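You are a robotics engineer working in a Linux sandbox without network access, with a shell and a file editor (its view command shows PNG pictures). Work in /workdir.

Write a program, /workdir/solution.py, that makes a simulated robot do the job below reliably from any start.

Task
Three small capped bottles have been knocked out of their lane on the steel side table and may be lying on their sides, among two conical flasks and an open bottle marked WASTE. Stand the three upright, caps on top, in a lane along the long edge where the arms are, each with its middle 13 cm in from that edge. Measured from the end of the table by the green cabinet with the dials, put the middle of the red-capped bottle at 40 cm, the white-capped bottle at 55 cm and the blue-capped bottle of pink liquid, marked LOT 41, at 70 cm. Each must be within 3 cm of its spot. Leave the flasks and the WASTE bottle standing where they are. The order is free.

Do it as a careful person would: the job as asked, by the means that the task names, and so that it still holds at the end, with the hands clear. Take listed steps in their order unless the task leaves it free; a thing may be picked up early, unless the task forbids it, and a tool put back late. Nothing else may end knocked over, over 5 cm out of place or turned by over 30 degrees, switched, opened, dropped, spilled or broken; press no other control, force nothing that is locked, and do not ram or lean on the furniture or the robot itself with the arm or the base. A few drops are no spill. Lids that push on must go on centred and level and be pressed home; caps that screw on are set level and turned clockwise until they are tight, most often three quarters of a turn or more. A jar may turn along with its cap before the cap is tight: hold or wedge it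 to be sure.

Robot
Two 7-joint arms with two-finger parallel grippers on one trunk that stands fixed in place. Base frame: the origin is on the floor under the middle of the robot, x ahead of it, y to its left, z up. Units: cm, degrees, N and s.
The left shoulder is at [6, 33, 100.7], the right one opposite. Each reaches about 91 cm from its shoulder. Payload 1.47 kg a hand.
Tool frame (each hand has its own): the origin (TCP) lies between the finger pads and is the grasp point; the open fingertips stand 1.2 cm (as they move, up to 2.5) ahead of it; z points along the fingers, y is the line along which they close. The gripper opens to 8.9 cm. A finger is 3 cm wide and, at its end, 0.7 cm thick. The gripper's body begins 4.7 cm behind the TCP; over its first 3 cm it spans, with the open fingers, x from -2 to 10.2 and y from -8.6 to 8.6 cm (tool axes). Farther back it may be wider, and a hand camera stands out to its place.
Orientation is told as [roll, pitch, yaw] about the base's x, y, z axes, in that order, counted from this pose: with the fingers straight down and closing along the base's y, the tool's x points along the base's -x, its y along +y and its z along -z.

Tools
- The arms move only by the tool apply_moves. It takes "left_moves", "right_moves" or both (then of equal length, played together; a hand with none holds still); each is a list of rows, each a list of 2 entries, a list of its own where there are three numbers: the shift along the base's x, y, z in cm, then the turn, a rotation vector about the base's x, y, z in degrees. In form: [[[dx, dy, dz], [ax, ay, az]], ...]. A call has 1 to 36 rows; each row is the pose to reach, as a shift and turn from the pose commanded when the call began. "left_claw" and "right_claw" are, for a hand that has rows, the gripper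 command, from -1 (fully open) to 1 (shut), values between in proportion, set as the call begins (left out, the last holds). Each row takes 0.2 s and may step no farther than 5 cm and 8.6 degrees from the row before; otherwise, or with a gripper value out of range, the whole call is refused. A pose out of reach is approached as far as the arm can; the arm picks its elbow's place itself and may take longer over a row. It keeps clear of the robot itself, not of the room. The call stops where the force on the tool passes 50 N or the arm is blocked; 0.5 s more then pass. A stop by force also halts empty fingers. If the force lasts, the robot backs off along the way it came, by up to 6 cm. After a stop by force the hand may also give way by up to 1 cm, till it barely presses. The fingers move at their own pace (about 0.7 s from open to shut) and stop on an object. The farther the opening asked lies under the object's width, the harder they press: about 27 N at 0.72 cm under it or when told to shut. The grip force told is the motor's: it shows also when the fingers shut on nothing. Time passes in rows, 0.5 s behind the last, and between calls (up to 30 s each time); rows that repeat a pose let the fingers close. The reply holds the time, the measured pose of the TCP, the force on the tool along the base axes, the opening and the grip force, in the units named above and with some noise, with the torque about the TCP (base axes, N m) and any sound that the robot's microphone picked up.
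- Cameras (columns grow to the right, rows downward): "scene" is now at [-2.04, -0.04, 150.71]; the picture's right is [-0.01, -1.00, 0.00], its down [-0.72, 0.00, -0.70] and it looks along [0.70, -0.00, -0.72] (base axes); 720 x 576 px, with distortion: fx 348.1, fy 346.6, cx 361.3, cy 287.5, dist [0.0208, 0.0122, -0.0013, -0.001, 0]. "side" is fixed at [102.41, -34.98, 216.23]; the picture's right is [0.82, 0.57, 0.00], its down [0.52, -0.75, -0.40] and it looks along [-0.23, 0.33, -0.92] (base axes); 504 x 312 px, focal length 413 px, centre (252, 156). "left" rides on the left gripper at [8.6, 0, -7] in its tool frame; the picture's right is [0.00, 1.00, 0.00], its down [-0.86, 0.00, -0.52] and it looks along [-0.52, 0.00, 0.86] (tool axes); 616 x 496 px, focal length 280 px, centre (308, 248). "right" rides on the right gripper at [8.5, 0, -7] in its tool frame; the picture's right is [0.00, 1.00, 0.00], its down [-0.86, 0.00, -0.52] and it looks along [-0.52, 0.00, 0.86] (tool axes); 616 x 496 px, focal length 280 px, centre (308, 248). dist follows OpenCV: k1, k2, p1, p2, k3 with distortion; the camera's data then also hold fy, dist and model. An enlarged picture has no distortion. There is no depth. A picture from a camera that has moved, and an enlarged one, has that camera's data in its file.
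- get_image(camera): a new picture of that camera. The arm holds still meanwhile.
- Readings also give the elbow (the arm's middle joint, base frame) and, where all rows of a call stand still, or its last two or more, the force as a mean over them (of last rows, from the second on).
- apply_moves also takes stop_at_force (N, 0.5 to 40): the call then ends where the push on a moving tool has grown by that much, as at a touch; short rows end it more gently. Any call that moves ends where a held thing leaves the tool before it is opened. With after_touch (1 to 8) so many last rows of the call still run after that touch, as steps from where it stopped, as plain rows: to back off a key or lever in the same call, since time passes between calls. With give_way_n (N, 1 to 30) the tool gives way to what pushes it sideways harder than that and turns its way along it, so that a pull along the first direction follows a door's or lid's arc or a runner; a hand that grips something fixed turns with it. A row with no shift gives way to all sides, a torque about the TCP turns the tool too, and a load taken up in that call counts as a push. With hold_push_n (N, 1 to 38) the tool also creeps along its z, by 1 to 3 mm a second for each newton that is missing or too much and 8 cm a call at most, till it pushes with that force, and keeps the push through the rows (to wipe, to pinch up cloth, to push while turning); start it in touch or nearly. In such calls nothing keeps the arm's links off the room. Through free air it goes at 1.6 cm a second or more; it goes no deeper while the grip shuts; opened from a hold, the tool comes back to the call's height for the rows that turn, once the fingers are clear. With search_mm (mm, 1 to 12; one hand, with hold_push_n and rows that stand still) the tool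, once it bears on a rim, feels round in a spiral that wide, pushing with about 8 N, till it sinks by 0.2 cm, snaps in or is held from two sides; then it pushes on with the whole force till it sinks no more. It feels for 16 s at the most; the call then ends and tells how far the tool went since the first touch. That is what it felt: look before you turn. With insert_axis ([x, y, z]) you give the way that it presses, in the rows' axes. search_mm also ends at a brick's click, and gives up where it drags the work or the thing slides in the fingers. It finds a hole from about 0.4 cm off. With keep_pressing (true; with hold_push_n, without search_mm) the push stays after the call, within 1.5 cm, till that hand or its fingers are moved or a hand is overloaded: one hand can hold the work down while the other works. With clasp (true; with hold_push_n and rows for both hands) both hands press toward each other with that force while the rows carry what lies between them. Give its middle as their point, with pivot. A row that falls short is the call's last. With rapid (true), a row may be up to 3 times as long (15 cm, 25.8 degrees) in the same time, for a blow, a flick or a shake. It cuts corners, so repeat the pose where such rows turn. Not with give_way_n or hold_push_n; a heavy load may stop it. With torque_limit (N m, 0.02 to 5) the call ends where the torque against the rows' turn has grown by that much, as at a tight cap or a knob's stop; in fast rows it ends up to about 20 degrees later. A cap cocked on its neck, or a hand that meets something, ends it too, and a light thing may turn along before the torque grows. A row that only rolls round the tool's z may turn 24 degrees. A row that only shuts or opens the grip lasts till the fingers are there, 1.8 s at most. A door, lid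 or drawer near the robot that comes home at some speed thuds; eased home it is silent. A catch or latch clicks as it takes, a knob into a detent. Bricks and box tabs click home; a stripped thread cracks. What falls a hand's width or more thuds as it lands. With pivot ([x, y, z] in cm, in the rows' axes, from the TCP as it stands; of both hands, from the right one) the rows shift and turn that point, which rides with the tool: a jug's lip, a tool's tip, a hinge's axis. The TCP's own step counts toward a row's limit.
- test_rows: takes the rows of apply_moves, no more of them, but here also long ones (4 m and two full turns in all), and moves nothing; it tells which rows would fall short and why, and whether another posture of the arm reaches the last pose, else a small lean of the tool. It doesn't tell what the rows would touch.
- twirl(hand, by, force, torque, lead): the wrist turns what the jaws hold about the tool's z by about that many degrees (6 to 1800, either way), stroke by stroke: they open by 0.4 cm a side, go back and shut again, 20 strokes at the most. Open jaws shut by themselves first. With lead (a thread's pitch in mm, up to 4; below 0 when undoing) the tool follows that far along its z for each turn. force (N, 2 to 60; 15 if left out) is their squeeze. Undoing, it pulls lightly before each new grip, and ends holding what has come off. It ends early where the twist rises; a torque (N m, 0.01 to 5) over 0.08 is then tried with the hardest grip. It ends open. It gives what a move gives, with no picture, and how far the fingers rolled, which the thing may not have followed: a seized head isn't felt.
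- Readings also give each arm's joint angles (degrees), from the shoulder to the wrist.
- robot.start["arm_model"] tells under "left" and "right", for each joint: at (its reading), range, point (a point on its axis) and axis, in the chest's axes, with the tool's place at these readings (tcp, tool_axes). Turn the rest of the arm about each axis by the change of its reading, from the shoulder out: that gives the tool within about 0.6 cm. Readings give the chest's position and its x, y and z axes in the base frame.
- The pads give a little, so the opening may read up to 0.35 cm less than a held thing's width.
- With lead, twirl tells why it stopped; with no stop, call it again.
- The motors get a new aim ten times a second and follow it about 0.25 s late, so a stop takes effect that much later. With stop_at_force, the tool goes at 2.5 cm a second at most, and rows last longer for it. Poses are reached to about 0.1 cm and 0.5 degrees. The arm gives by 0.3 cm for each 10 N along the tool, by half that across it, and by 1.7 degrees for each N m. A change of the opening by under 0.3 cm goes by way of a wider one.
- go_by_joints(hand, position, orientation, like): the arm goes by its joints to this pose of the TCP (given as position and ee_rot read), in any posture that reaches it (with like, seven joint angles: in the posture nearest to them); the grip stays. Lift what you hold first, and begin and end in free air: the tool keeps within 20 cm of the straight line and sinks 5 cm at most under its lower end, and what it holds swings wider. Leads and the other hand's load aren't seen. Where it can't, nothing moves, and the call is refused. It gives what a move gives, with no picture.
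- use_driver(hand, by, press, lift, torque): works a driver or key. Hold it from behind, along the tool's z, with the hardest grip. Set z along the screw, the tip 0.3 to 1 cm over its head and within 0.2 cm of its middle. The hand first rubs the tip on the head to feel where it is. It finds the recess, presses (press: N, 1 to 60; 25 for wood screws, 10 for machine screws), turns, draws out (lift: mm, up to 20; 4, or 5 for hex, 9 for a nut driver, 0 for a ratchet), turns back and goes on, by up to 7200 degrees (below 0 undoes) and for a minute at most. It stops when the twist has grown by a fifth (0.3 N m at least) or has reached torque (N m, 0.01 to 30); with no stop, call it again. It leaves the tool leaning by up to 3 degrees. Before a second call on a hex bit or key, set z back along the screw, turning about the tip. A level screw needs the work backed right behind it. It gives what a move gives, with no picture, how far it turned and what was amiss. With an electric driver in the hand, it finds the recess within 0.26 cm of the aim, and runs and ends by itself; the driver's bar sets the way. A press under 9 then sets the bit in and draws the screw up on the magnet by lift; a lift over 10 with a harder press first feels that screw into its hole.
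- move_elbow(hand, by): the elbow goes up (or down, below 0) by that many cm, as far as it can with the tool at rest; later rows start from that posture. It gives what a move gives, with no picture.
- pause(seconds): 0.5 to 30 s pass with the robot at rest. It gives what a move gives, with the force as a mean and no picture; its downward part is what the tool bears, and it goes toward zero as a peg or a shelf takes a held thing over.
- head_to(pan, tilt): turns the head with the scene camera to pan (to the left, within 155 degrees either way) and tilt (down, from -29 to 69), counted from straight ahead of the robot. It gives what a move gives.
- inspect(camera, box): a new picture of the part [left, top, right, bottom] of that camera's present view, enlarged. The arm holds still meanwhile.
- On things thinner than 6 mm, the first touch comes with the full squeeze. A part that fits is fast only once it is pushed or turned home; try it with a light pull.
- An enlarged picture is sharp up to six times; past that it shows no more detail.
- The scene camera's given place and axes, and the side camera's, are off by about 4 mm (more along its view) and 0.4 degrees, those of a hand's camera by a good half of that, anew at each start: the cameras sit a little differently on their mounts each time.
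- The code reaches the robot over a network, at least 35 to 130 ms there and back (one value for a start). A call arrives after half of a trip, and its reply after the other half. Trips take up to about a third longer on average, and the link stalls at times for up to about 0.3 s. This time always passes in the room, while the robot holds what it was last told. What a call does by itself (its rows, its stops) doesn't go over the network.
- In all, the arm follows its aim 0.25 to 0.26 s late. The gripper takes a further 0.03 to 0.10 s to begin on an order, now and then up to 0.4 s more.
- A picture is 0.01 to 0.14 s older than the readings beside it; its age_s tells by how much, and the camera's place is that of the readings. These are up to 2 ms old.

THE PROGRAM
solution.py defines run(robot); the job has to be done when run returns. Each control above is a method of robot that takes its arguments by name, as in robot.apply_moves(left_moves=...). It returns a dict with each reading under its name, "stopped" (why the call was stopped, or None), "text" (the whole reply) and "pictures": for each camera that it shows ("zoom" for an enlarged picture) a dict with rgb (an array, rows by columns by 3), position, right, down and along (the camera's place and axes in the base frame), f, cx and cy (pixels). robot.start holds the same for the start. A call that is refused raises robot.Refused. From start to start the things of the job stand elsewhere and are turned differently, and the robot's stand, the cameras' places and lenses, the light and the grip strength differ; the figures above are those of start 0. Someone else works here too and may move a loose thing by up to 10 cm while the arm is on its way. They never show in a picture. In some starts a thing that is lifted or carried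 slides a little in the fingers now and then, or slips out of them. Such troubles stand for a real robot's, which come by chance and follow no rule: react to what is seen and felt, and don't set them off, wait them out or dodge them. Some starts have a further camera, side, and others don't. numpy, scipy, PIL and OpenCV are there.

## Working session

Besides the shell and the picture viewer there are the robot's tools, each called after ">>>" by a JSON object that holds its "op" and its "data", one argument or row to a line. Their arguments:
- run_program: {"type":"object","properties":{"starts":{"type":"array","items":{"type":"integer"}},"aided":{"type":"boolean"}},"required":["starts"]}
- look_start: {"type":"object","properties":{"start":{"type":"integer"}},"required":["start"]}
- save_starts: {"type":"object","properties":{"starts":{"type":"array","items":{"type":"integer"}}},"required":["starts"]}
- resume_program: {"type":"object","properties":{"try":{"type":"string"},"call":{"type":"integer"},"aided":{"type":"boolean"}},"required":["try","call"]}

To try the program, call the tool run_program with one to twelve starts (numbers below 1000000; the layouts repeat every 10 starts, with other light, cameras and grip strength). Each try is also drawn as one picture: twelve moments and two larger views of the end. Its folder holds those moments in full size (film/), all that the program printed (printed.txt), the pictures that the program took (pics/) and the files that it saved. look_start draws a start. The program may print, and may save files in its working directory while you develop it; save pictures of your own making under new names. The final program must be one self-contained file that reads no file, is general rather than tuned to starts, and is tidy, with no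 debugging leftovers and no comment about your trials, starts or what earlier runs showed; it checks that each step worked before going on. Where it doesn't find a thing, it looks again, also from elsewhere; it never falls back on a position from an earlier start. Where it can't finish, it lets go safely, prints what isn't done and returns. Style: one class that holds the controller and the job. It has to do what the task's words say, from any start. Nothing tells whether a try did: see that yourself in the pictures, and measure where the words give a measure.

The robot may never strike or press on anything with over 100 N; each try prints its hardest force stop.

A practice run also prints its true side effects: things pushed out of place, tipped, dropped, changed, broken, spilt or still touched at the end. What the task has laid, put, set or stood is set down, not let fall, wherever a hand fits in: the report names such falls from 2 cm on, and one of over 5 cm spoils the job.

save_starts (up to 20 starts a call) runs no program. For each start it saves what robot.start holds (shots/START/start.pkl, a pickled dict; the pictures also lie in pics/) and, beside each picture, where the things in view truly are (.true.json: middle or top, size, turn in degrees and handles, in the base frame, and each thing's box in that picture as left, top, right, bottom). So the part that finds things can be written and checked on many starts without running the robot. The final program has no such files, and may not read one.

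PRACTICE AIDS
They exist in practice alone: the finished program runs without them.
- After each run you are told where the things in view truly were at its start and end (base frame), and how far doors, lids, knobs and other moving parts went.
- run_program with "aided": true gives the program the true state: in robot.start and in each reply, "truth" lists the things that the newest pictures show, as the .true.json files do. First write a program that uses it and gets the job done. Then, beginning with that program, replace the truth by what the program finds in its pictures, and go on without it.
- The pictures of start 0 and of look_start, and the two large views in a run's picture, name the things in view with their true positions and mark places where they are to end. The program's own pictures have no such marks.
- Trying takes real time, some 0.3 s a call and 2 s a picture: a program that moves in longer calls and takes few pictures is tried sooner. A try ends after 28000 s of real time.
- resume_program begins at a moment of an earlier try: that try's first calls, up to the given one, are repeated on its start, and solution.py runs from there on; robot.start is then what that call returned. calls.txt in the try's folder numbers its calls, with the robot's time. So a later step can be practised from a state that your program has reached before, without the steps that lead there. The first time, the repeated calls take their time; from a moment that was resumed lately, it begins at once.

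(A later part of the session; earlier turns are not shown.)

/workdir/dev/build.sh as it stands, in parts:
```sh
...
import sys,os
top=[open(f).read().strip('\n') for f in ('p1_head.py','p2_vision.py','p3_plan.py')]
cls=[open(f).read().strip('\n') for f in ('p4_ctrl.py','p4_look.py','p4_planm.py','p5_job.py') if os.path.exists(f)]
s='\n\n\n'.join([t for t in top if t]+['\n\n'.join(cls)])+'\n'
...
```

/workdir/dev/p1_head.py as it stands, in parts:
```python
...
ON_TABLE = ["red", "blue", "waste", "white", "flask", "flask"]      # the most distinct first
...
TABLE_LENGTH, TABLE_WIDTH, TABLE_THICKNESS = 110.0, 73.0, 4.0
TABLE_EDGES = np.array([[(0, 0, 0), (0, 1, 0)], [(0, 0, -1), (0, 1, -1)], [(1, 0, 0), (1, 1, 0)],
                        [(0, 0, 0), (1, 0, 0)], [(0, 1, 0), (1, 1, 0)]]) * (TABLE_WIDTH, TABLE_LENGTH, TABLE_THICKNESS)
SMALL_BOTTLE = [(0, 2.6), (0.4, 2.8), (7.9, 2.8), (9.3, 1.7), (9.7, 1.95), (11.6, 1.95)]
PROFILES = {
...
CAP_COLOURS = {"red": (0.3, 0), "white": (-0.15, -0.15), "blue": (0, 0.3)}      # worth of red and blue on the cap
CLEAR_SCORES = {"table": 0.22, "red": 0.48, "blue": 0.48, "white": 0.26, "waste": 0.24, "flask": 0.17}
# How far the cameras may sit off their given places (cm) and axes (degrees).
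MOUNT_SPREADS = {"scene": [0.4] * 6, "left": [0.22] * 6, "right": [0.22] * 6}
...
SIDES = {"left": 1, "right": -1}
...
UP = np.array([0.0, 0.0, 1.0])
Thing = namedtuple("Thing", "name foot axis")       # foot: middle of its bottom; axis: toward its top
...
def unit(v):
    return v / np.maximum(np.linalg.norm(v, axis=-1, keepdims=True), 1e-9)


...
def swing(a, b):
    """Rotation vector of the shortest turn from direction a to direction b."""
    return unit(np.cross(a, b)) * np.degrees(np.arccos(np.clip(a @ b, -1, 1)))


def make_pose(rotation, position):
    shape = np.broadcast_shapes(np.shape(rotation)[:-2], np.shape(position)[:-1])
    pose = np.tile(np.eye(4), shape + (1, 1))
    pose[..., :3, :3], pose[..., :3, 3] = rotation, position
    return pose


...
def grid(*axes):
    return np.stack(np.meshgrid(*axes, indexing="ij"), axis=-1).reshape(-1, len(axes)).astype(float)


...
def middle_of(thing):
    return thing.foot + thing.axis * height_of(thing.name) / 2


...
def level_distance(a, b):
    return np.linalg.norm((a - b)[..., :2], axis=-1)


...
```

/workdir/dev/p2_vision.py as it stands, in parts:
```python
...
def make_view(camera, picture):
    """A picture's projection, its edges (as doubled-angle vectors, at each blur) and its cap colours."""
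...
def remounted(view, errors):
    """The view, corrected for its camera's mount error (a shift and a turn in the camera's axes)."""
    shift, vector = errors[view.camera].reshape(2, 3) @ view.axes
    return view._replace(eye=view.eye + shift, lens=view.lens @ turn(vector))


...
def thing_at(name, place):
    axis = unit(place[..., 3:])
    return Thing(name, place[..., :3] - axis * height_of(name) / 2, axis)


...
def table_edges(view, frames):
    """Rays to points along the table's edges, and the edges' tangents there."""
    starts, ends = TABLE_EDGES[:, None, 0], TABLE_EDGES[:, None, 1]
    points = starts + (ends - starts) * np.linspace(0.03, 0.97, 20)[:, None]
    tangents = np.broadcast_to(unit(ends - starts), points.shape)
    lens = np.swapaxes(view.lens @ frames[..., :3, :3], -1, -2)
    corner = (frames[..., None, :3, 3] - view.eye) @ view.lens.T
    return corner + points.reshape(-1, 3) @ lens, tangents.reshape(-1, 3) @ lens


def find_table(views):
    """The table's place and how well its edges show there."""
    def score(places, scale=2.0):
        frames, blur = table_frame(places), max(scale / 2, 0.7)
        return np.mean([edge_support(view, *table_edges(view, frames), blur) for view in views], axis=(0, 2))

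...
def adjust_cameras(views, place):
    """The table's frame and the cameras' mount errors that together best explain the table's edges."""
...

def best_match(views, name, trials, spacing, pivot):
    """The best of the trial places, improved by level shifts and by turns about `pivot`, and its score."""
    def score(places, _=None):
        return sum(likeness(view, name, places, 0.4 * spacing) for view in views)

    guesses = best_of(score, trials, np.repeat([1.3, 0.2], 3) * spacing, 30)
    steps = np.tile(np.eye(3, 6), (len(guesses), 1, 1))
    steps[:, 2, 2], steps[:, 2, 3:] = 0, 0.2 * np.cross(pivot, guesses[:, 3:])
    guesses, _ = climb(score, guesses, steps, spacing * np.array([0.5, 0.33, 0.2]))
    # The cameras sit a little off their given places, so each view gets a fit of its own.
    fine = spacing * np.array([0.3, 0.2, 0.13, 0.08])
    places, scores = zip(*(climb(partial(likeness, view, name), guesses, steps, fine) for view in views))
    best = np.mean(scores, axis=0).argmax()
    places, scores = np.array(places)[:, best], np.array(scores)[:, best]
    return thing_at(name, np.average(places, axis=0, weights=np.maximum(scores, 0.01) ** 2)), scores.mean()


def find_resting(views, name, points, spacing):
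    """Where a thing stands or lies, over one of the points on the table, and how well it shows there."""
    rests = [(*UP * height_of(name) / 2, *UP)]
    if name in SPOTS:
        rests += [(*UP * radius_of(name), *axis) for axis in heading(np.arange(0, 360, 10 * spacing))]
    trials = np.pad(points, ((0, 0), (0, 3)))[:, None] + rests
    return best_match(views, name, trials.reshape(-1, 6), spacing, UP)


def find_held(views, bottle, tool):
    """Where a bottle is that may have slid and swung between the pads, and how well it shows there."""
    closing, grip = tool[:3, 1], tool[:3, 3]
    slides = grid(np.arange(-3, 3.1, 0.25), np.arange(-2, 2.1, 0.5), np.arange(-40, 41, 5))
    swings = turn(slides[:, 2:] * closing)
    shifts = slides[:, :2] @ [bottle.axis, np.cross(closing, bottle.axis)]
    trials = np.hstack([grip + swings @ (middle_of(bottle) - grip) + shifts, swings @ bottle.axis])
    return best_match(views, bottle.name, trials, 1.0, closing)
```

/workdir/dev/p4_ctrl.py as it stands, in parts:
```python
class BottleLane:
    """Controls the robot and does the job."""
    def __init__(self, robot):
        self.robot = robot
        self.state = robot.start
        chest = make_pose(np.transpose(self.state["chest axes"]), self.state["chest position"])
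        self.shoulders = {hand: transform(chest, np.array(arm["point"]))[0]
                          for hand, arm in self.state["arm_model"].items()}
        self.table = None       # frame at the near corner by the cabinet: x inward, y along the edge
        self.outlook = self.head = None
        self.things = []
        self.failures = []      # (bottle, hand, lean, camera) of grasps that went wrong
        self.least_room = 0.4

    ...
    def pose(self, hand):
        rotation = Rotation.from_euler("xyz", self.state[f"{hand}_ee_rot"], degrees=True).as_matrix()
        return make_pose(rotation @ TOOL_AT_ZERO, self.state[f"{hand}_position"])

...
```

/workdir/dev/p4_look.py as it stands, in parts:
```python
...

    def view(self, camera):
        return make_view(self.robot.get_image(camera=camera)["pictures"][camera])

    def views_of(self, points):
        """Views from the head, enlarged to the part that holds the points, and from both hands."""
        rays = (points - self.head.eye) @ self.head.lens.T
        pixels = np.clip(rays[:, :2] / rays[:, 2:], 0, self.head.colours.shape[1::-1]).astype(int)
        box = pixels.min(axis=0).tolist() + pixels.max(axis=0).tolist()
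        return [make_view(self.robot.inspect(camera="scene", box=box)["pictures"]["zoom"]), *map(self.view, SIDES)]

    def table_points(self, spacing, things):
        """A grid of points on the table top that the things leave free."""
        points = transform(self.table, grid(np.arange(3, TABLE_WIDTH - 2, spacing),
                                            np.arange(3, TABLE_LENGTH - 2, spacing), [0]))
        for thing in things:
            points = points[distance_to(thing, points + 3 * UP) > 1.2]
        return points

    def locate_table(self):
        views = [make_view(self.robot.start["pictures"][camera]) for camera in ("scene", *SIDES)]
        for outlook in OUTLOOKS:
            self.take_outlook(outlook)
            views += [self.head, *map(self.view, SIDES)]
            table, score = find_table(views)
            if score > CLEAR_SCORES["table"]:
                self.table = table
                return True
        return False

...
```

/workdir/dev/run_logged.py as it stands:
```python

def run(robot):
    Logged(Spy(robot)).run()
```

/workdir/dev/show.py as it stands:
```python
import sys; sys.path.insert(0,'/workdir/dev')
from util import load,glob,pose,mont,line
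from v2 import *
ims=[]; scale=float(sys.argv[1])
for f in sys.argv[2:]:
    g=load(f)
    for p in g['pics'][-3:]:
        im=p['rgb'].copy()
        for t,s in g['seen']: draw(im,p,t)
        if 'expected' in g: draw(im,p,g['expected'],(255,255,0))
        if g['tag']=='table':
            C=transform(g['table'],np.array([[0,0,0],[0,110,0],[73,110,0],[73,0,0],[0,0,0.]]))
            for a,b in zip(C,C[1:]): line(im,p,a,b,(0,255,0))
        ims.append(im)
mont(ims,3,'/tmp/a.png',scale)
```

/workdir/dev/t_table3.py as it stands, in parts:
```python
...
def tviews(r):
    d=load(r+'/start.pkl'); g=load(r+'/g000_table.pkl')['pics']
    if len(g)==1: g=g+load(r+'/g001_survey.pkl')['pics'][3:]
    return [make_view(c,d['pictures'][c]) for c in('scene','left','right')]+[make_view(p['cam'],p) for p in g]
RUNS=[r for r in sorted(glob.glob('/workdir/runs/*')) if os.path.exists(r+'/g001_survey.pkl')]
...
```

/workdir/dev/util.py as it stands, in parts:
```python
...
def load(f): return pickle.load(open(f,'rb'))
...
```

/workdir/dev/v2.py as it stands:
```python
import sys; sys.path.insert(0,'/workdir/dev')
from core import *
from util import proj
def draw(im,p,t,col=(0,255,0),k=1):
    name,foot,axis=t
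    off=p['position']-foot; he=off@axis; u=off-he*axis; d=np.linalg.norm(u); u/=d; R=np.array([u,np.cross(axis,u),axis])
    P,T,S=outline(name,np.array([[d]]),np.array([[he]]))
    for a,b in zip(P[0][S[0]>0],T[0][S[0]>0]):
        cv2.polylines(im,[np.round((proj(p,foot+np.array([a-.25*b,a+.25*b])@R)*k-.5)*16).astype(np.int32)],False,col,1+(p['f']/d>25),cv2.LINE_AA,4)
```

```bash
cd /workdir/dev && python3 - <<'E'
s=open('p1_head.py').read()
a=s.index('TABLE_EDGES ='); b=s.index('SMALL_BOTTLE =')
s=s[:a]+'''TABLE_BEVEL = 0.25      # its rounded edges show this far under the top
'''+s[b:]
open('p1_head.py','w').write(s)
s=open('p2_vision.py').read()
s=s.replace('''    starts, ends = TABLE_EDGES[:, None, 0], TABLE_EDGES[:, None, 1]
    points = starts + (ends - starts) * np.linspace(0.03, 0.97, 20)[:, None]
    tangents = np.broadcast_to(unit(ends - starts), points.shape)
''','''    inward, along, down = np.diag([TABLE_WIDTH, TABLE_LENGTH, -TABLE_THICKNESS])
    starts = np.array([np.zeros(3), down, inward, np.zeros(3), along])[:, None] - TABLE_BEVEL * UP
    runs = np.array([along, along, along, inward, inward])[:, None]
    points = starts + runs * np.linspace(0.03, 0.97, 20)[:, None]
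    tangents = np.broadcast_to(unit(runs), points.shape)
''')
s=s.replace('''def best_match(views, name, trials, spacing, pivot):
    """The best of the trial places, improved by level shifts and by turns about `pivot`, and its score."""''','''def best_match(views, name, trials, spacing, slides, pivot):
    """The best of the trial places, improved by shifts along `slides` and turns about `pivot`, and its score."""''')
s=s.replace('''    steps = np.tile(np.eye(3, 6), (len(guesses), 1, 1))
    steps[:, 2, 2], steps[:, 2, 3:] = 0, 0.2 * np.cross(pivot, guesses[:, 3:])
''','''    steps = np.zeros((len(guesses), len(slides) + 1, 6))
    steps[:, :-1, :3], steps[:, -1, 3:] = slides, 0.2 * np.cross(pivot, guesses[:, 3:])
''')
s=s.replace("    # The cameras sit a little off their given places, so each view gets a fit of its own.\n","    # The views never agree exactly, so each gets a last fit of its own.\n")
s=s.replace('''    return thing_at(name, np.average(places, axis=0, weights=np.maximum(scores, 0.01) ** 2)), scores.mean()''','''    ranges = np.linalg.norm(places[:, :3] - [view.eye for view in views], axis=1)
    weights = (np.maximum(scores, 0.01) / np.hypot(ranges, 40)) ** 2
    return thing_at(name, np.average(places, axis=0, weights=weights)), scores.mean()''')
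s=s.replace("spacing, UP)","spacing, np.eye(2, 3), UP)").replace("trials, 1.0, closing)","trials, 1.0, np.eye(3), closing)")
open('p2_vision.py','w').write(s)

s=open('p4_look.py').read()
s=s.replace('''    def view(self, camera):
        return make_view(self.robot.get_image(camera=camera)["pictures"][camera])
''','''    def view(self, camera, box=None):
        if box:
            picture = self.robot.inspect(camera=camera, box=box)["pictures"]["zoom"]
        else:
            picture = self.robot.get_image(camera=camera)["pictures"][camera]
        return remounted(make_view(camera, picture), self.mount_errors)
''')
s=s.replace('''        return [make_view(self.robot.inspect(camera="scene", box=box)["pictures"]["zoom"]), *map(self.view, SIDES)]''','''        return [self.view("scene", box), *map(self.view, SIDES)]''')
s=s.replace('''make_view(self.robot.start["pictures"][camera]) for camera in ("scene", *SIDES)]''','''make_view(camera, self.robot.start["pictures"][camera]) for camera in MOUNT_SPREADS]''')
s=s.replace('''            table, score = find_table(views)''','''            place, score = find_table(views)''').replace("                self.table = table\n","                self.table, self.mount_errors = adjust_cameras(views, place)\n")
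open('p4_look.py','w').write(s)
s=open('p4_ctrl.py').read()
s=s.replace("        self.outlook = self.head = None\n","        self.outlook = self.head = None\n        self.mount_errors = {camera: np.zeros(6) for camera in MOUNT_SPREADS}\n")
open('p4_ctrl.py','w').write(s)
E
sed -i 's/"table": 0.22/"table": 0.2/' p1_head.py
./build.sh run_logged.py
cat > t_all.py <<'E'
import sys; sys.path.insert(0,'/workdir/dev')
from t_table3 import *
from util import pose
import collections
D=collections.defaultdict(list)
for r in RUNS[int(sys.argv[1])::2]:
    T,e=adjust_cameras(tviews(r),load(r+'/coarse.pkl')[0]); j=BottleLane.__new__(BottleLane); j.table=T
    for f in sorted(glob.glob(r+'/g*.pkl')):
        g=load(f); pics=g['pics']; true=[Thing(*x) for x in g['true']]
        if g['tag']=='table': continue
        if len(pics)==5: pics=[pics[i] for i in(0,3,4)]
        V=[remounted(make_view(p['cam'],p),e) for p in pics]
        def note(tag,t,s):
            if not true: return
            tr=min([x for x in true if x.name==t.name],key=lambda x:np.linalg.norm(x.foot-t.foot))
            v=[level_distance(middle_of(t),middle_of(tr)),np.linalg.norm(swing(t.axis,tr.axis)),s]; D[tag,t.name].append(v)
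            if v[0]>1.5 or v[1]>5 or s<CLEAR_SCORES[t.name]: print(f[14:],t.name,np.array(v))
        if g['tag'] in('survey','other'):
            th=[]
            for n in ON_TABLE:
                t,s=find_resting(V,n,j.table_points(1.5,th),1.5); th.append(t); note(g['tag'],t,s)
        if g['tag']=='near' and true:
            tr=[x for x in true if x.name==g['name']][0]
            note('near',*find_resting(V[-1:],tr.name,grid(*[np.arange(-6.3,6,.75)]*2,[T[2,3]])+middle_of(tr)*(1,1,0),.75))
        if g['tag']=='held' and 'expected' in g:
            p,R=pose(g['state'],g['hand']); ex=Thing(*g['expected']); t,s=find_held(V,ex,make_pose(R,p)); print(f[14:],t.name,middle_of(t)-middle_of(ex),swing(ex.axis,t.axis),round(s,2))
for k,v in sorted(D.items()):
    v=np.array(v); print(k,len(v),'err',np.median(v[:,0]).round(2),v[:,0].max().round(2),'ang',v[:,1].max().round(1),'score',v[:,2].min().round(2),v[:,2].mean().round(2))
E
(OMP_NUM_THREADS=1 python3 t_all.py 0 > /tmp/f0.txt &  OMP_NUM_THREADS=1 python3 t_all.py 1 > /tmp/f1.txt; wait); cat /tmp/f0.txt /tmp/f1.txt
```

```text
876 core.py
010_start100/g003_held.pkl blue [ 0.1   0.24 -0.99] [ 0.15 -0.01  0.  ] 0.69
010_start100/g006_held.pkl white [-0.09  0.6  -0.83] [ 1.7  -0.95  0.  ] 0.24
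010_start100/g009_held.pkl red [-0.11  0.37 -0.28] [ 2.02  0.19 -0.  ] 0.66
('near', 'blue') 7 err 0.23 0.32 ang 1.5 score 0.65 0.73
('near', 'red') 4 err 0.16 0.33 ang 1.1 score 0.7 0.76
('near', 'white') 7 err 0.27 0.45 ang 1.2 score 0.4 0.44
('other', 'blue') 2 err 0.2 0.36 ang 0.8 score 0.64 0.65
('other', 'flask') 4 err 0.32 0.34 ang 0.0 score 0.27 0.33
('other', 'red') 2 err 0.4 0.63 ang 1.4 score 0.63 0.64
('other', 'waste') 2 err 0.5 0.58 ang 0.0 score 0.33 0.33
('other', 'white') 2 err 0.18 0.32 ang 0.6 score 0.31 0.32
('survey', 'blue') 27 err 0.23 0.48 ang 2.8 score 0.59 0.66
('survey', 'flask') 54 err 0.33 0.83 ang 0.0 score 0.25 0.33
('survey', 'red') 27 err 0.14 0.41 ang 3.2 score 0.61 0.65
('survey', 'waste') 27 err 0.24 1.25 ang 0.0 score 0.32 0.38
('survey', 'white') 27 err 0.23 0.32 ang 2.0 score 0.31 0.37
008_start19/g001_survey.pkl flask [4.22 0.   0.3 ]
010_start103/g003_held.pkl white [ 0.03  0.15 -0.31] [-0.27 -0.    0.  ] 0.38
010_start103/g006_held.pkl red [ 0.19 -0.08 -0.1 ] [-0.58 -0.06  0.  ] 0.7
010_start103/g009_held.pkl blue [-0.12  0.06 -0.25] [ 0. -0.  0.] 0.69
011_start29/g001_survey.pkl flask [4.29 0.   0.32]
011_start29/g002_other.pkl flask [4.54 0.   0.38]
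011_start29/g003_other.pkl flask [4.35 0.   0.32]
('near', 'blue') 3 err 0.29 0.35 ang 1.1 score 0.67 0.73
('near', 'red') 6 err 0.35 0.6 ang 1.0 score 0.68 0.72
('near', 'white') 9 err 0.38 0.94 ang 1.1 score 0.36 0.4
('other', 'blue') 8 err 0.17 0.42 ang 2.4 score 0.62 0.64
('other', 'flask') 16 err 0.39 4.54 ang 0.0 score 0.2 0.3
('other', 'red') 8 err 0.18 0.48 ang 3.6 score 0.6 0.62
('other', 'waste') 8 err 0.93 1.16 ang 0.0 score 0.28 0.33
('other', 'white') 8 err 0.18 0.4 ang 1.6 score 0.3 0.32
('survey', 'blue') 27 err 0.24 0.41 ang 3.6 score 0.54 0.64
('survey', 'flask') 54 err 0.19 4.29 ang 0.0 score 0.21 0.29
('survey', 'red') 27 err 0.22 0.51 ang 4.3 score 0.57 0.64
('survey', 'waste') 27 err 0.15 1.14 ang 0.0 score 0.32 0.37
('survey', 'white') 27 err 0.15 0.31 ang 2.7 score 0.29 0.36
```

>>> {"op": "run_program", "data": {
  "starts": [201,302,404,505,606,707,808,909,1110,1213]
}}

```text
start 201: the program ran to its end; ended at 140 s after 79 calls; force stops 0; side effects: none; picture: runs/012_start201/film.png
truly, at the start (base frame, cm): pure water bottle middle [70.3, 11.6, 88.1], turned 91.0 degrees; side table top top [85.0, 5.0, 85.0], turned 180.0 degrees; sample bottle middle [73.8, 28.6, 87.8], turned 90.0 degrees; standard bottle middle [70.5, -4.8, 87.8], turned 90.0 degrees
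truly, at the end (base frame, cm): pure water bottle middle [59.9, 3.6, 91.4], turned -139.0 degrees; side table top top [85.0, 5.0, 85.0], turned 180.0 degrees; sample bottle middle [59.8, 18.4, 90.6], turned -119.0 degrees; standard bottle middle [59.8, -10.5, 90.6], turned 89.0 degrees; bottle cap middle [59.8, 18.4, 95.7], turned -119.0 degrees; bottle cap middle [59.8, -10.5, 95.7], turned 89.0 degrees; bottle cap middle [59.9, 3.6, 97.2], turned -139.0 degrees

start 302: the program ran to its end; ended at 133 s after 78 calls; force stops 0; side effects: none; picture: runs/012_start302/film.png
truly, at the start (base frame, cm): pure water bottle middle [63.5, -1.5, 88.1], turned 91.0 degrees; side table top top [85.0, 0.0, 85.0], turned 180.0 degrees; sample bottle middle [67.0, 16.5, 87.8], turned 90.0 degrees; standard bottle middle [63.7, -17.6, 87.8], turned 90.0 degrees
truly, at the end (base frame, cm): pure water bottle middle [60.4, -0.6, 91.4], turned 15.0 degrees; side table top top [85.0, 0.0, 85.0], turned 180.0 degrees; sample bottle middle [60.0, 13.8, 90.6], turned -105.0 degrees; standard bottle middle [60.2, -16.1, 90.6], turned 80.0 degrees; bottle cap middle [60.2, -16.1, 95.7], turned 80.0 degrees; bottle cap middle [60.0, 13.8, 95.7], turned -105.0 degrees; bottle cap middle [60.4, -0.6, 97.2], turned 15.0 degrees; conical flask middle [73.5, -17.0, 92.2], turned 180.0 degrees; conical flask middle [76.8, 17.0, 92.2], turned 180.0 degrees

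start 404: the program ran to its end; ended at 135 s after 79 calls; force stops 0; side effects: none; picture: runs/012_start404/film.png
truly, at the start (base frame, cm): pure water bottle middle [70.3, -13.8, 88.1], turned 91.0 degrees; side table top top [85.0, 0.0, 85.0], turned 180.0 degrees; sample bottle middle [73.8, 2.1, 87.7], turned 88.0 degrees; standard bottle middle [70.5, -31.8, 87.8], turned 90.0 degrees
truly, at the end (base frame, cm): pure water bottle middle [59.9, -1.1, 91.4], turned 101.0 degrees; side table top top [85.0, 0.0, 85.0], turned 180.0 degrees; sample bottle middle [60.1, 13.8, 90.6], turned -106.0 degrees; standard bottle middle [60.0, -16.2, 90.6], turned 15.0 degrees; bottle cap middle [60.0, -16.2, 95.7], turned 15.0 degrees; bottle cap middle [60.1, 13.8, 95.7], turned -106.0 degrees; bottle cap middle [59.9, -1.1, 97.2], turned 101.0 degrees; conical flask middle [80.3, -31.2, 92.2], turned 179.0 degrees

start 505: the program ran to its end; ended at 141 s after 82 calls; force stops 0; side effects: none; picture: runs/012_start505/film.png
truly, at the start (base frame, cm): pure water bottle middle [75.3, -14.0, 88.1], turned 91.0 degrees; side table top top [90.0, 5.0, 85.0], turned -180.0 degrees; sample bottle middle [78.8, 3.8, 87.7], turned 88.0 degrees; standard bottle middle [75.5, -30.2, 87.8], turned 90.0 degrees
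truly, at the end (base frame, cm): pure water bottle middle [64.9, 4.0, 91.4], turned 21.0 degrees; side table top top [90.0, 5.0, 85.0], turned -180.0 degrees; sample bottle middle [65.0, 18.6, 90.6], turned -74.0 degrees; standard bottle middle [65.0, -10.8, 90.6], turned 24.0 degrees; bottle cap middle [65.0, 18.6, 95.7], turned -74.0 degrees; bottle cap middle [65.0, -10.8, 95.7], turned 24.0 degrees; bottle cap middle [64.9, 4.0, 97.2], turned 21.0 degrees

start 606: the program ran to its end; ended at 174 s after 98 calls; force stops 0; side effects: none; picture: runs/012_start606/film.png
truly, at the start (base frame, cm): pure water bottle middle [70.3, -12.2, 88.1], turned 91.0 degrees; side table top top [85.0, -5.0, 85.0], turned 180.0 degrees; sample bottle middle [73.7, 4.5, 87.8], turned 90.0 degrees; standard bottle middle [70.5, -29.1, 87.8], turned 91.0 degrees
truly, at the end (base frame, cm): pure water bottle middle [60.0, -5.9, 91.4], turned 90.0 degrees; side table top top [85.0, -5.0, 85.0], turned 180.0 degrees; sample bottle middle [59.9, 8.6, 90.6], turned -119.0 degrees; standard bottle middle [59.9, -21.1, 90.6], turned 53.0 degrees; bottle cap middle [59.9, -21.1, 95.7], turned 53.0 degrees; bottle cap middle [59.9, 8.6, 95.7], turned -119.0 degrees; bottle cap middle [60.0, -5.9, 97.2], turned 90.0 degrees; conical flask middle [80.3, -29.1, 92.2], turned 180.0 degrees

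start 707: the program ran to its end; ended at 139 s after 81 calls; force stops 0; side effects: none; picture: runs/012_start707/film.png
truly, at the start (base frame, cm): pure water bottle middle [75.3, -8.8, 88.1], turned 91.0 degrees; side table top top [90.0, 5.0, 85.0], turned 180.0 degrees; sample bottle middle [78.8, 7.5, 87.8], turned 90.0 degrees; standard bottle middle [75.5, -26.7, 87.8], turned 90.0 degrees
truly, at the end (base frame, cm): pure water bottle middle [64.9, 4.1, 91.4], turned 69.0 degrees; side table top top [90.0, 5.0, 85.0], turned 180.0 degrees; sample bottle middle [64.9, 18.8, 90.6], turned -69.0 degrees; standard bottle middle [65.0, -10.9, 90.6], turned 16.0 degrees; bottle cap middle [64.9, 18.8, 95.7], turned -69.0 degrees; bottle cap middle [65.0, -10.9, 95.7], turned 16.0 degrees; bottle cap middle [64.9, 4.1, 97.2], turned 69.0 degrees

start 808: the program ran to its end; ended at 150 s after 80 calls; force stops 0; side effects: none; picture: runs/012_start808/film.png
truly, at the start (base frame, cm): pure water bottle middle [70.3, -9.7, 88.1], turned 91.0 degrees; side table top top [85.0, 0.0, 85.0], turned 180.0 degrees; sample bottle middle [73.8, 6.9, 87.7], turned 88.0 degrees; standard bottle middle [70.5, -27.1, 87.8], turned 90.0 degrees
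truly, at the end (base frame, cm): pure water bottle middle [60.1, -1.1, 91.4], turned 90.0 degrees; side table top top [85.0, 0.0, 85.0], turned 180.0 degrees; sample bottle middle [60.1, 13.7, 90.6], turned -119.0 degrees; standard bottle middle [60.1, -15.9, 90.6], turned 76.0 degrees; bottle cap middle [60.1, -15.9, 95.7], turned 76.0 degrees; bottle cap middle [60.1, 13.7, 95.7], turned -119.0 degrees; bottle cap middle [60.1, -1.1, 97.2], turned 90.0 degrees; conical flask middle [80.3, -26.5, 92.2], turned 180.0 degrees

start 909: the program ran to its end; ended at 140 s after 81 calls; force stops 0; side effects: none; picture: runs/012_start909/film.png
truly, at the start (base frame, cm): pure water bottle middle [75.3, -5.3, 88.1], turned 91.0 degrees; side table top top [90.0, 0.0, 85.0], turned 180.0 degrees; sample bottle middle [78.8, 8.3, 87.8], turned 90.0 degrees; standard bottle middle [75.5, -21.3, 87.8], turned 90.0 degrees
truly, at the end (base frame, cm): pure water bottle middle [65.0, -1.3, 91.4], turned 15.0 degrees; side table top top [90.0, 0.0, 85.0], turned 180.0 degrees; sample bottle middle [65.2, 13.8, 90.6], turned 180.0 degrees; standard bottle middle [65.1, -16.2, 90.6], turned 46.0 degrees; bottle cap middle [65.1, -16.2, 95.7], turned 46.0 degrees; bottle cap middle [65.2, 13.8, 95.7], turned 180.0 degrees; bottle cap middle [65.0, -1.3, 97.2], turned 15.0 degrees

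start 1110: the program ran to its end; ended at 138 s after 78 calls; force stops 0; side effects: none; picture: runs/012_start1110/film.png
truly, at the start (base frame, cm): pure water bottle middle [62.9, -1.6, 88.1], turned 91.0 degrees; side table top top [85.0, 0.0, 85.0], turned 180.0 degrees; sample bottle middle [66.4, 16.5, 87.8], turned 90.0 degrees; standard bottle middle [63.1, -17.6, 87.8], turned 90.0 degrees; bottle cap middle [61.4, 16.5, 87.8], turned 90.0 degrees; bottle cap middle [57.1, -1.6, 88.1], turned 91.0 degrees
truly, at the end (base frame, cm): pure water bottle middle [60.2, -1.4, 91.4], turned -116.0 degrees; side table top top [85.0, 0.0, 85.0], turned 180.0 degrees; sample bottle middle [60.2, 13.7, 90.6], turned -104.0 degrees; standard bottle middle [60.2, -16.1, 90.6], turned 75.0 degrees; bottle cap middle [60.2, -16.1, 95.7], turned 75.0 degrees; bottle cap middle [60.2, 13.7, 95.7], turned -104.0 degrees; bottle cap middle [60.2, -1.4, 97.2], turned -116.0 degrees; conical flask middle [72.9, -17.0, 92.2], turned 180.0 degrees; conical flask middle [76.2, 17.0, 92.2], turned 180.0 degrees

start 1213: the program ran to its end; ended at 135 s after 78 calls; force stops 0; side effects: none; picture: runs/012_start1213/film.png
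truly, at the start (base frame, cm): pure water bottle middle [66.9, -1.2, 88.1], turned 91.0 degrees; side table top top [85.0, 0.0, 85.0], turned -180.0 degrees; sample bottle middle [70.3, 16.7, 87.8], turned 90.0 degrees; standard bottle middle [67.1, -17.6, 87.8], turned 90.0 degrees; bottle cap middle [62.1, -17.6, 87.8], turned 90.0 degrees; bottle cap middle [61.1, -1.2, 88.1], turned 91.0 degrees; bottle cap middle [65.3, 16.7, 87.8], turned 90.0 degrees
truly, at the end (base frame, cm): pure water bottle middle [60.2, -1.1, 91.4], turned -124.0 degrees; side table top top [85.0, 0.0, 85.0], turned -180.0 degrees; sample bottle middle [60.1, 13.8, 90.6], turned -117.0 degrees; standard bottle middle [60.2, -16.2, 90.6], turned 76.0 degrees; bottle cap middle [60.2, -16.2, 95.7], turned 76.0 degrees; bottle cap middle [60.1, 13.8, 95.7], turned -117.0 degrees; bottle cap middle [60.2, -1.1, 97.2], turned -124.0 degrees; conical flask middle [76.9, -17.0, 92.2], turned 180.0 degrees
```

```bash
cd /workdir && cat > dev/ev.sh <<'E'
#!/bin/bash
for r in /workdir/runs/$1*; do echo "== $(basename $r) $(grep -c PLAN $r/log.txt) plans, costs $(grep PLAN $r/log.txt | sed -E 's/PLAN (.)[^^]*\^ ([0-9.]+).*/\1\2/' | tr '\n' ' ') touches $(grep -c TOUCH $r/log.txt) heads $(grep -c head_ $r/log.txt) elbows $(grep -c move_ $r/log.txt)"; grep -h "EVENT\|REFUSED\|fall short" $r/log.txt | cut -c1-250; grep '!!' $r/log.txt | grep -v '!! TOUCH$' | cut -c1-330; cat $r/printed.txt; done
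E
chmod +x dev/ev.sh; dev/ev.sh 012
```

```text
== 012_start1110 3 plans, costs r3.8 w1.2 b2.1  touches 3 heads 1 elbows 0
== 012_start1213 3 plans, costs r3.7 w1.3 b2.5  touches 3 heads 1 elbows 0
== 012_start201 3 plans, costs r1.5 w2.0 b9.7  touches 3 heads 1 elbows 0
== 012_start302 3 plans, costs b2.2 w1.2 r3.7  touches 3 heads 1 elbows 0
== 012_start404 3 plans, costs b2.1 w2.9 r13.2  touches 3 heads 1 elbows 0
== 012_start505 3 plans, costs b4.2 w5.4 r14.4  touches 3 heads 1 elbows 0
EVENT slid [ 0.46 -0.52 -0.89] 1.0
EVENT moved flask[85.1, -29.7, 92.5]^ flask[89.7, -32.5, 92.5]^
EVENT slid [ 0.7   1.59 -1.28] 5.4
== 012_start606 4 plans, costs b1.8 w2.0 r13.7 r2.1  touches 3 heads 1 elbows 0
EVENT failure ('red', 'right', 25, 1)
  128.3 apply r [60.5, -22.8, 93.4] w 0.0 Fz -0.9 J [2, 39, 2, 68, 16, 97, -131] E [28, -32, 120] !! stopped in row 2 (right hand): the held thing left the tool; the commanded pose is now the measured one
  131.8 apply r [63.5, -24.4, 100.2] w 8.85 Fz -0.3 J [0, 59, 4, 21, 15, 122, -126] E [34, -33, 111] !! right hand out of reach, approached as far as the arm can: row 5 (row 5: the arm is stretched; short by 0.6 cm and 0.0 degrees)
  132.6 apply r [63.4, -24.4, 100.4] w 8.85 Fz 0.6 J [0, 59, 4, 20, 15, 123, -125] E [34, -33, 111] !! right hand out of reach, approached as far as the arm can: row 1 (row 1: the arm is stretched; short by 3.2 cm and 0.0 degrees)
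== 012_start707 3 plans, costs b4.0 w3.1 r13.1  touches 3 heads 1 elbows 0
== 012_start808 3 plans, costs b1.8 w2.1 r10.4  touches 3 heads 1 elbows 0
== 012_start909 3 plans, costs b4.4 w2.5 r6.6  touches 3 heads 1 elbows 0
```

```bash
cd /workdir && sed -n '/PLAN red/,$p' runs/012_start606/log.txt | cut -c1-260 | head -24; echo; sed -n '/PLAN white/,$p' runs/012_start505/log.txt | grep -v saved | cut -c1-260; cd dev; python3 show.py .7 ../runs/012_start505/g00{6,9}_held.pkl ../runs/012_start606/g009_survey.pkl
```

```text
PLAN red[60.0, -21.1, 91.0]^ 13.7 ('right', 25, 1, 10, 8.9) [-150.0, [70.4, -28.6, 0.0], [60.0, -21.1, 0.0], 1.2]
  111.9 go_by r [65.8, -27.2, 110.2] w 8.89 Fz -0.2 J [5, 5, 4, 98, -14, 53, -171] E [14, -32, 130]
  113.3 apply r [65.7, -27.3, 97.9] w 8.89 Fz 0.5 J [5, 9, 3, 113, -20, 35, -165] E [16, -32, 129]
 SEEN near red[70.4, -29.1, 88.0][-1.0, -0.02, 0.0] 0.58; blue[59.7, 8.9, 91.0]^ 0.46; waste[86.2, -12.3, 93.3]^ 0.35; white[59.9, -5.6, 91.8]^ 0.28; flask[83.3, 5.1, 92.4]^ 0.28; flask[80.9, -29.3, 92.4]^ 0.16; red[70.4, -29.2, 88.0][-1.0, 0.0, 0.0] 0.63
   saved g008_near
  test_rows every row is in reach
  121.0 apply r [70.0, -29.0, 88.8] w 8.89 Fz 0.2 J [8, 24, -3, 108, -24, 26, -157] E [23, -31, 125]
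  122.4 apply r [70.0, -29.0, 88.8] w 5.45 Fz 0.2 J [8, 24, -3, 108, -24, 26, -157] E [23, -31, 125]
  125.0 apply r [60.2, -22.9, 91.2] w 5.02 Fz 0.7 J [15, 12, 0, 116, -22, 43, -143] E [16, -30, 128]
  127.3 apply r [60.5, -22.4, 93.4] w 3.97 Fz 0.1 J [4, 38, 2, 68, 13, 96, -133] E [28, -32, 121]
  128.3 apply r [60.5, -22.8, 93.4] w 0.0 Fz -0.9 J [2, 39, 2, 68, 16, 97, -131] E [28, -32, 120] !! stopped in row 2 (right hand): the held thing left the tool; the commanded pose is now the measured one
  129.9 apply r [60.5, -22.4, 93.5] w 8.85 Fz 0.1 J [2, 39, 2, 68, 16, 97, -131] E [29, -32, 120]
  131.8 apply r [63.5, -24.4, 100.2] w 8.85 Fz -0.3 J [0, 59, 4, 21, 15, 122, -126] E [34, -33, 111] !! right hand out of reach, approached as far as the arm can: row 5 (row 5: the arm is stretched; short by 0.6 cm and 0.0 degrees)
  132.6 apply r [63.4, -24.4, 100.4] w 8.85 Fz 0.6 J [0, 59, 4, 20, 15, 123, -125] E [34, -33, 111] !! right hand out of reach, approached as far as the arm can: row 1 (row 1: the arm is stretched; short by 3.2 cm and 0.0 degrees)
EVENT failure ('red', 'right', 25, 1)
  135.8 go_by r [46.0, -31.0, 115.7] w 8.85 Fz -0.5 J [-19, -45, 0, 149, 75, 55, -94] E [-10, -27, 125]
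 SEEN survey red[56.5, -20.1, 88.0][-0.71, 0.71, 0.0] 0.69; blue[59.7, 8.7, 91.0]^ 0.71; waste[85.9, -12.3, 93.3]^ 0.41; white[59.9, -5.9, 91.8]^ 0.42; flask[83.3, 5.0, 92.4]^ 0.39; flask[80.0, -29.1, 92.4]^ 0.34
   saved g009_survey
PLAN red[60.0, -21.1, 91.0]^ 2.1 ('right', 15, 1, 0, 8.9) [-45.0, [60.0, -21.1, 0.0], [60.0, -21.1, 0.0], 1.2]
  148.0 go_by r [54.8, -18.3, 110.2] w 8.85 Fz -0.1 J [18, 1, 5, 96, -14, 78, -110] E [11, -31, 130]
  149.4 apply r [54.8, -18.4, 97.9] w 8.85 Fz -0.3 J [18, 3, 4, 114, -16, 58, -105] E [12, -30, 130]
 SEEN near red[56.6, -20.2, 88.0][-0.7, 0.71, 0.0] 0.65; blue[59.7, 8.9, 91.0]^ 0.46; waste[86.3, -12.3, 93.3]^ 0.31; white[59.9, -5.7, 91.8]^ 0.33; flask[83.3, 5.1, 92.4]^ 0.25; flask[80.0, -29.1, 92.4]^ 0.19; red[56.6, -20.2, 88.0][-0.72, 0.7, 0.0] 0.68
   saved g010_near
  test_rows every row is in reach

PLAN white[64.9, 3.9, 91.8]^ 5.4 ('right', 25, 1, 5, 8.9) [-120.0, [64.9, -14.0, 0.0], [64.9, -14.0, 0.0], 1.2]
  71.1 go_by r [70.7, -13.3, 110.2] w 8.87 Fz 0.1 J [20, 23, 1, 73, -14, 62, -159] E [21, -27, 126]
  72.5 apply r [70.8, -13.6, 97.9] w 8.87 Fz 1.4 J [19, 25, 1, 91, -18, 43, -153] E [22, -27, 125]
 SEEN near red[75.4, -30.2, 88.1][-1.0, -0.0, 0.0] 0.59; blue[64.7, 18.6, 91.1]^ 0.51; waste[91.0, -12.6, 93.4]^ 0.26; white[75.1, -13.8, 88.4][-1.0, -0.02, 0.0] 0.32; flask[88.4, 4.4, 92.5]^ 0.32; flask[89.7, -32.5, 92.5]^ 0.15; white[75.1, -13.8, 88.4][-1.0,
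EVENT moved flask[85.1, -29.7, 92.5]^ flask[89.7, -32.5, 92.5]^
  test_rows every row is in reach
  79.2 apply r [75.0, -13.6, 88.5] w 8.87 Fz -0.2 J [19, 38, -2, 84, -18, 36, -151] E [27, -26, 120]
  80.5 apply r [75.0, -13.7, 88.5] w 5.95 Fz -0.6 J [19, 38, -2, 84, -18, 36, -151] E [27, -26, 120]
  83.1 apply r [65.1, -13.7, 91.5] w 6.0 Fz -3.6 J [22, 30, -1, 86, -10, 61, -135] E [24, -26, 124]
  85.5 apply r [65.1, -14.2, 93.8] w 5.97 Fz -4.0 J [7, 39, 0, 69, 29, 84, -110] E [28, -30, 120]
  88.0 apply r [64.8, -12.1, 93.0] w 5.97 Fz -2.5 J [-3, 21, 10, 113, 89, 49, -129] E [22, -33, 126]
  90.4 apply r [64.7, 3.8, 93.0] w 5.97 Fz -1.2 J [10, 29, 17, 103, 98, 32, -127] E [24, -28, 124]
 SEEN held white[65.6, 5.5, 91.8][0.04, 0.09, 1.0] 0.37
EVENT slid [ 0.7   1.59 -1.28] 5.4
  92.1 apply r [63.9, 2.0, 94.0] w 5.97 Fz -3.4 J [7, 26, 18, 108, 104, 38, -134] E [23, -30, 125]
  94.2 apply r [64.1, 2.0, 92.6] w 5.97 Fz -0.3 J [7, 28, 18, 107, 105, 38, -136] E [24, -29, 124] !! TOUCH
  95.6 apply r [64.0, 2.0, 92.6] w 8.86 Fz 0.8 J [7, 28, 18, 107, 105, 38, -136] E [24, -29, 124]
  97.3 apply r [60.3, -6.6, 95.9] w 8.86 Fz 1.3 J [-1, 14, 15, 122, 100, 48, -133] E [18, -32, 128]
  98.9 apply r [60.2, -6.7, 110.2] w 8.86 Fz 0.4 J [-1, 1, 14, 117, 86, 49, -109] E [11, -32, 130]
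  101.3 go_by r [46.0, -31.0, 115.7] w 8.86 Fz 0.5 J [-18, -45, -1, 149, 74, 54, -93] E [-10, -28, 125]
 SEEN survey red[75.4, -30.3, 88.1][-1.0, -0.01, 0.0] 0.64; blue[64.7, 18.6, 91.1]^ 0.75; waste[90.6, -12.8, 93.4]^ 0.38; white[64.7, 3.9, 91.8]^ 0.41; flask[88.4, 4.3, 92.5]^ 0.40; flask[85.0, -29.7, 92.5]^ 0.28
PLAN red[64.9, -11.1, 91.1]^ 14.4 ('right', 25, 1, 10, 8.9) [-150.0, [64.9, -24.3, 0.0], [64.9, -11.1, 0.0], 1.2]
  111.1 go_by r [70.9, -28.7, 110.3] w 8.86 Fz -0.1 J [7, 16, 1, 84, -15, 57, -170] E [19, -31, 128]
  113.3 apply r [71.0, -28.5, 98.0] w 8.86 Fz -0.7 J [6, 19, 1, 100, -18, 39, -164] E [20, -31, 127]
 SEEN near red[75.4, -30.0, 88.1][-1.0, -0.02, 0.0] 0.61; blue[64.8, 18.7, 91.1]^ 0.51; waste[90.9, -12.6, 93.4]^ 0.29; white[64.7, 4.2, 91.8]^ 0.26; flask[88.5, 4.4, 92.5]^ 0.27; flask[85.2, -29.4, 92.5]^ 0.16; red[75.3, -30.0, 88.1][-1.0, -0.02, 0.0] 0.66
  test_rows every row is in reach
  119.9 apply r [75.1, -29.9, 89.0] w 8.86 Fz 0.0 J [5, 32, 0, 94, -21, 30, -162] E [26, -31, 123]
  121.3 apply r [75.1, -29.8, 89.0] w 5.56 Fz 2.1 J [5, 32, -1, 94, -21, 30, -162] E [26, -32, 123]
  124.8 apply r [64.9, -22.1, 91.5] w 5.56 Fz -1.8 J [17, 24, -3, 95, -16, 57, -139] E [22, -28, 125]
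  127.5 apply r [65.1, -16.9, 93.6] w 5.56 Fz -2.4 J [4, 36, 2, 75, 28, 79, -101] E [27, -32, 122]
  130.2 apply r [64.2, -11.7, 92.4] w 5.41 Fz -2.8 J [4, 16, 14, 120, 128, 26, -146] E [18, -31, 128]
 SEEN held red[65.4, -10.8, 92.1][0.02, 0.02, 1.0] 0.64
 hold [ 0.46  0.33 -0.18] 1.9
  132.6 apply r [63.7, -12.0, 92.5] w 5.41 Fz -2.2 J [3, 14, 13, 123, 131, 30, -148] E [18, -31, 127]
  134.6 apply r [63.8, -11.9, 91.1] w 5.41 Fz -0.1 J [3, 16, 12, 123, 132, 31, -151] E [19, -31, 127] !! TOUCH
  135.8 apply r [63.7, -11.9, 91.1] w 8.86 Fz 0.4 J [3, 16, 12, 123, 133, 31, -151] E [19, -31, 127]
  137.5 apply r [56.8, -17.9, 95.2] w 8.86 Fz 0.7 J [-1, -3, 10, 140, 122, 35, -141] E [10, -32, 130]
  139.1 apply r [56.7, -17.8, 110.3] w 8.86 Fz -0.4 J [0, -18, 10, 135, 93, 30, -103] E [1, -32, 130]
  140.4 go_by r [46.0, -31.0, 115.7] w 8.86 Fz 0.2 J [-18, -45, -1, 148, 74, 54, -93] E [-10, -28, 125]
 SEEN survey red[64.9, -11.0, 91.1]^ 0.72; blue[64.7, 18.6, 91.1]^ 0.75; waste[90.6, -12.8, 93.4]^ 0.38; white[64.7, 3.9, 91.8]^ 0.41; flask[88.3, 4.3, 92.5]^ 0.39; flask[85.0, -29.7, 92.5]^ 0.31
```

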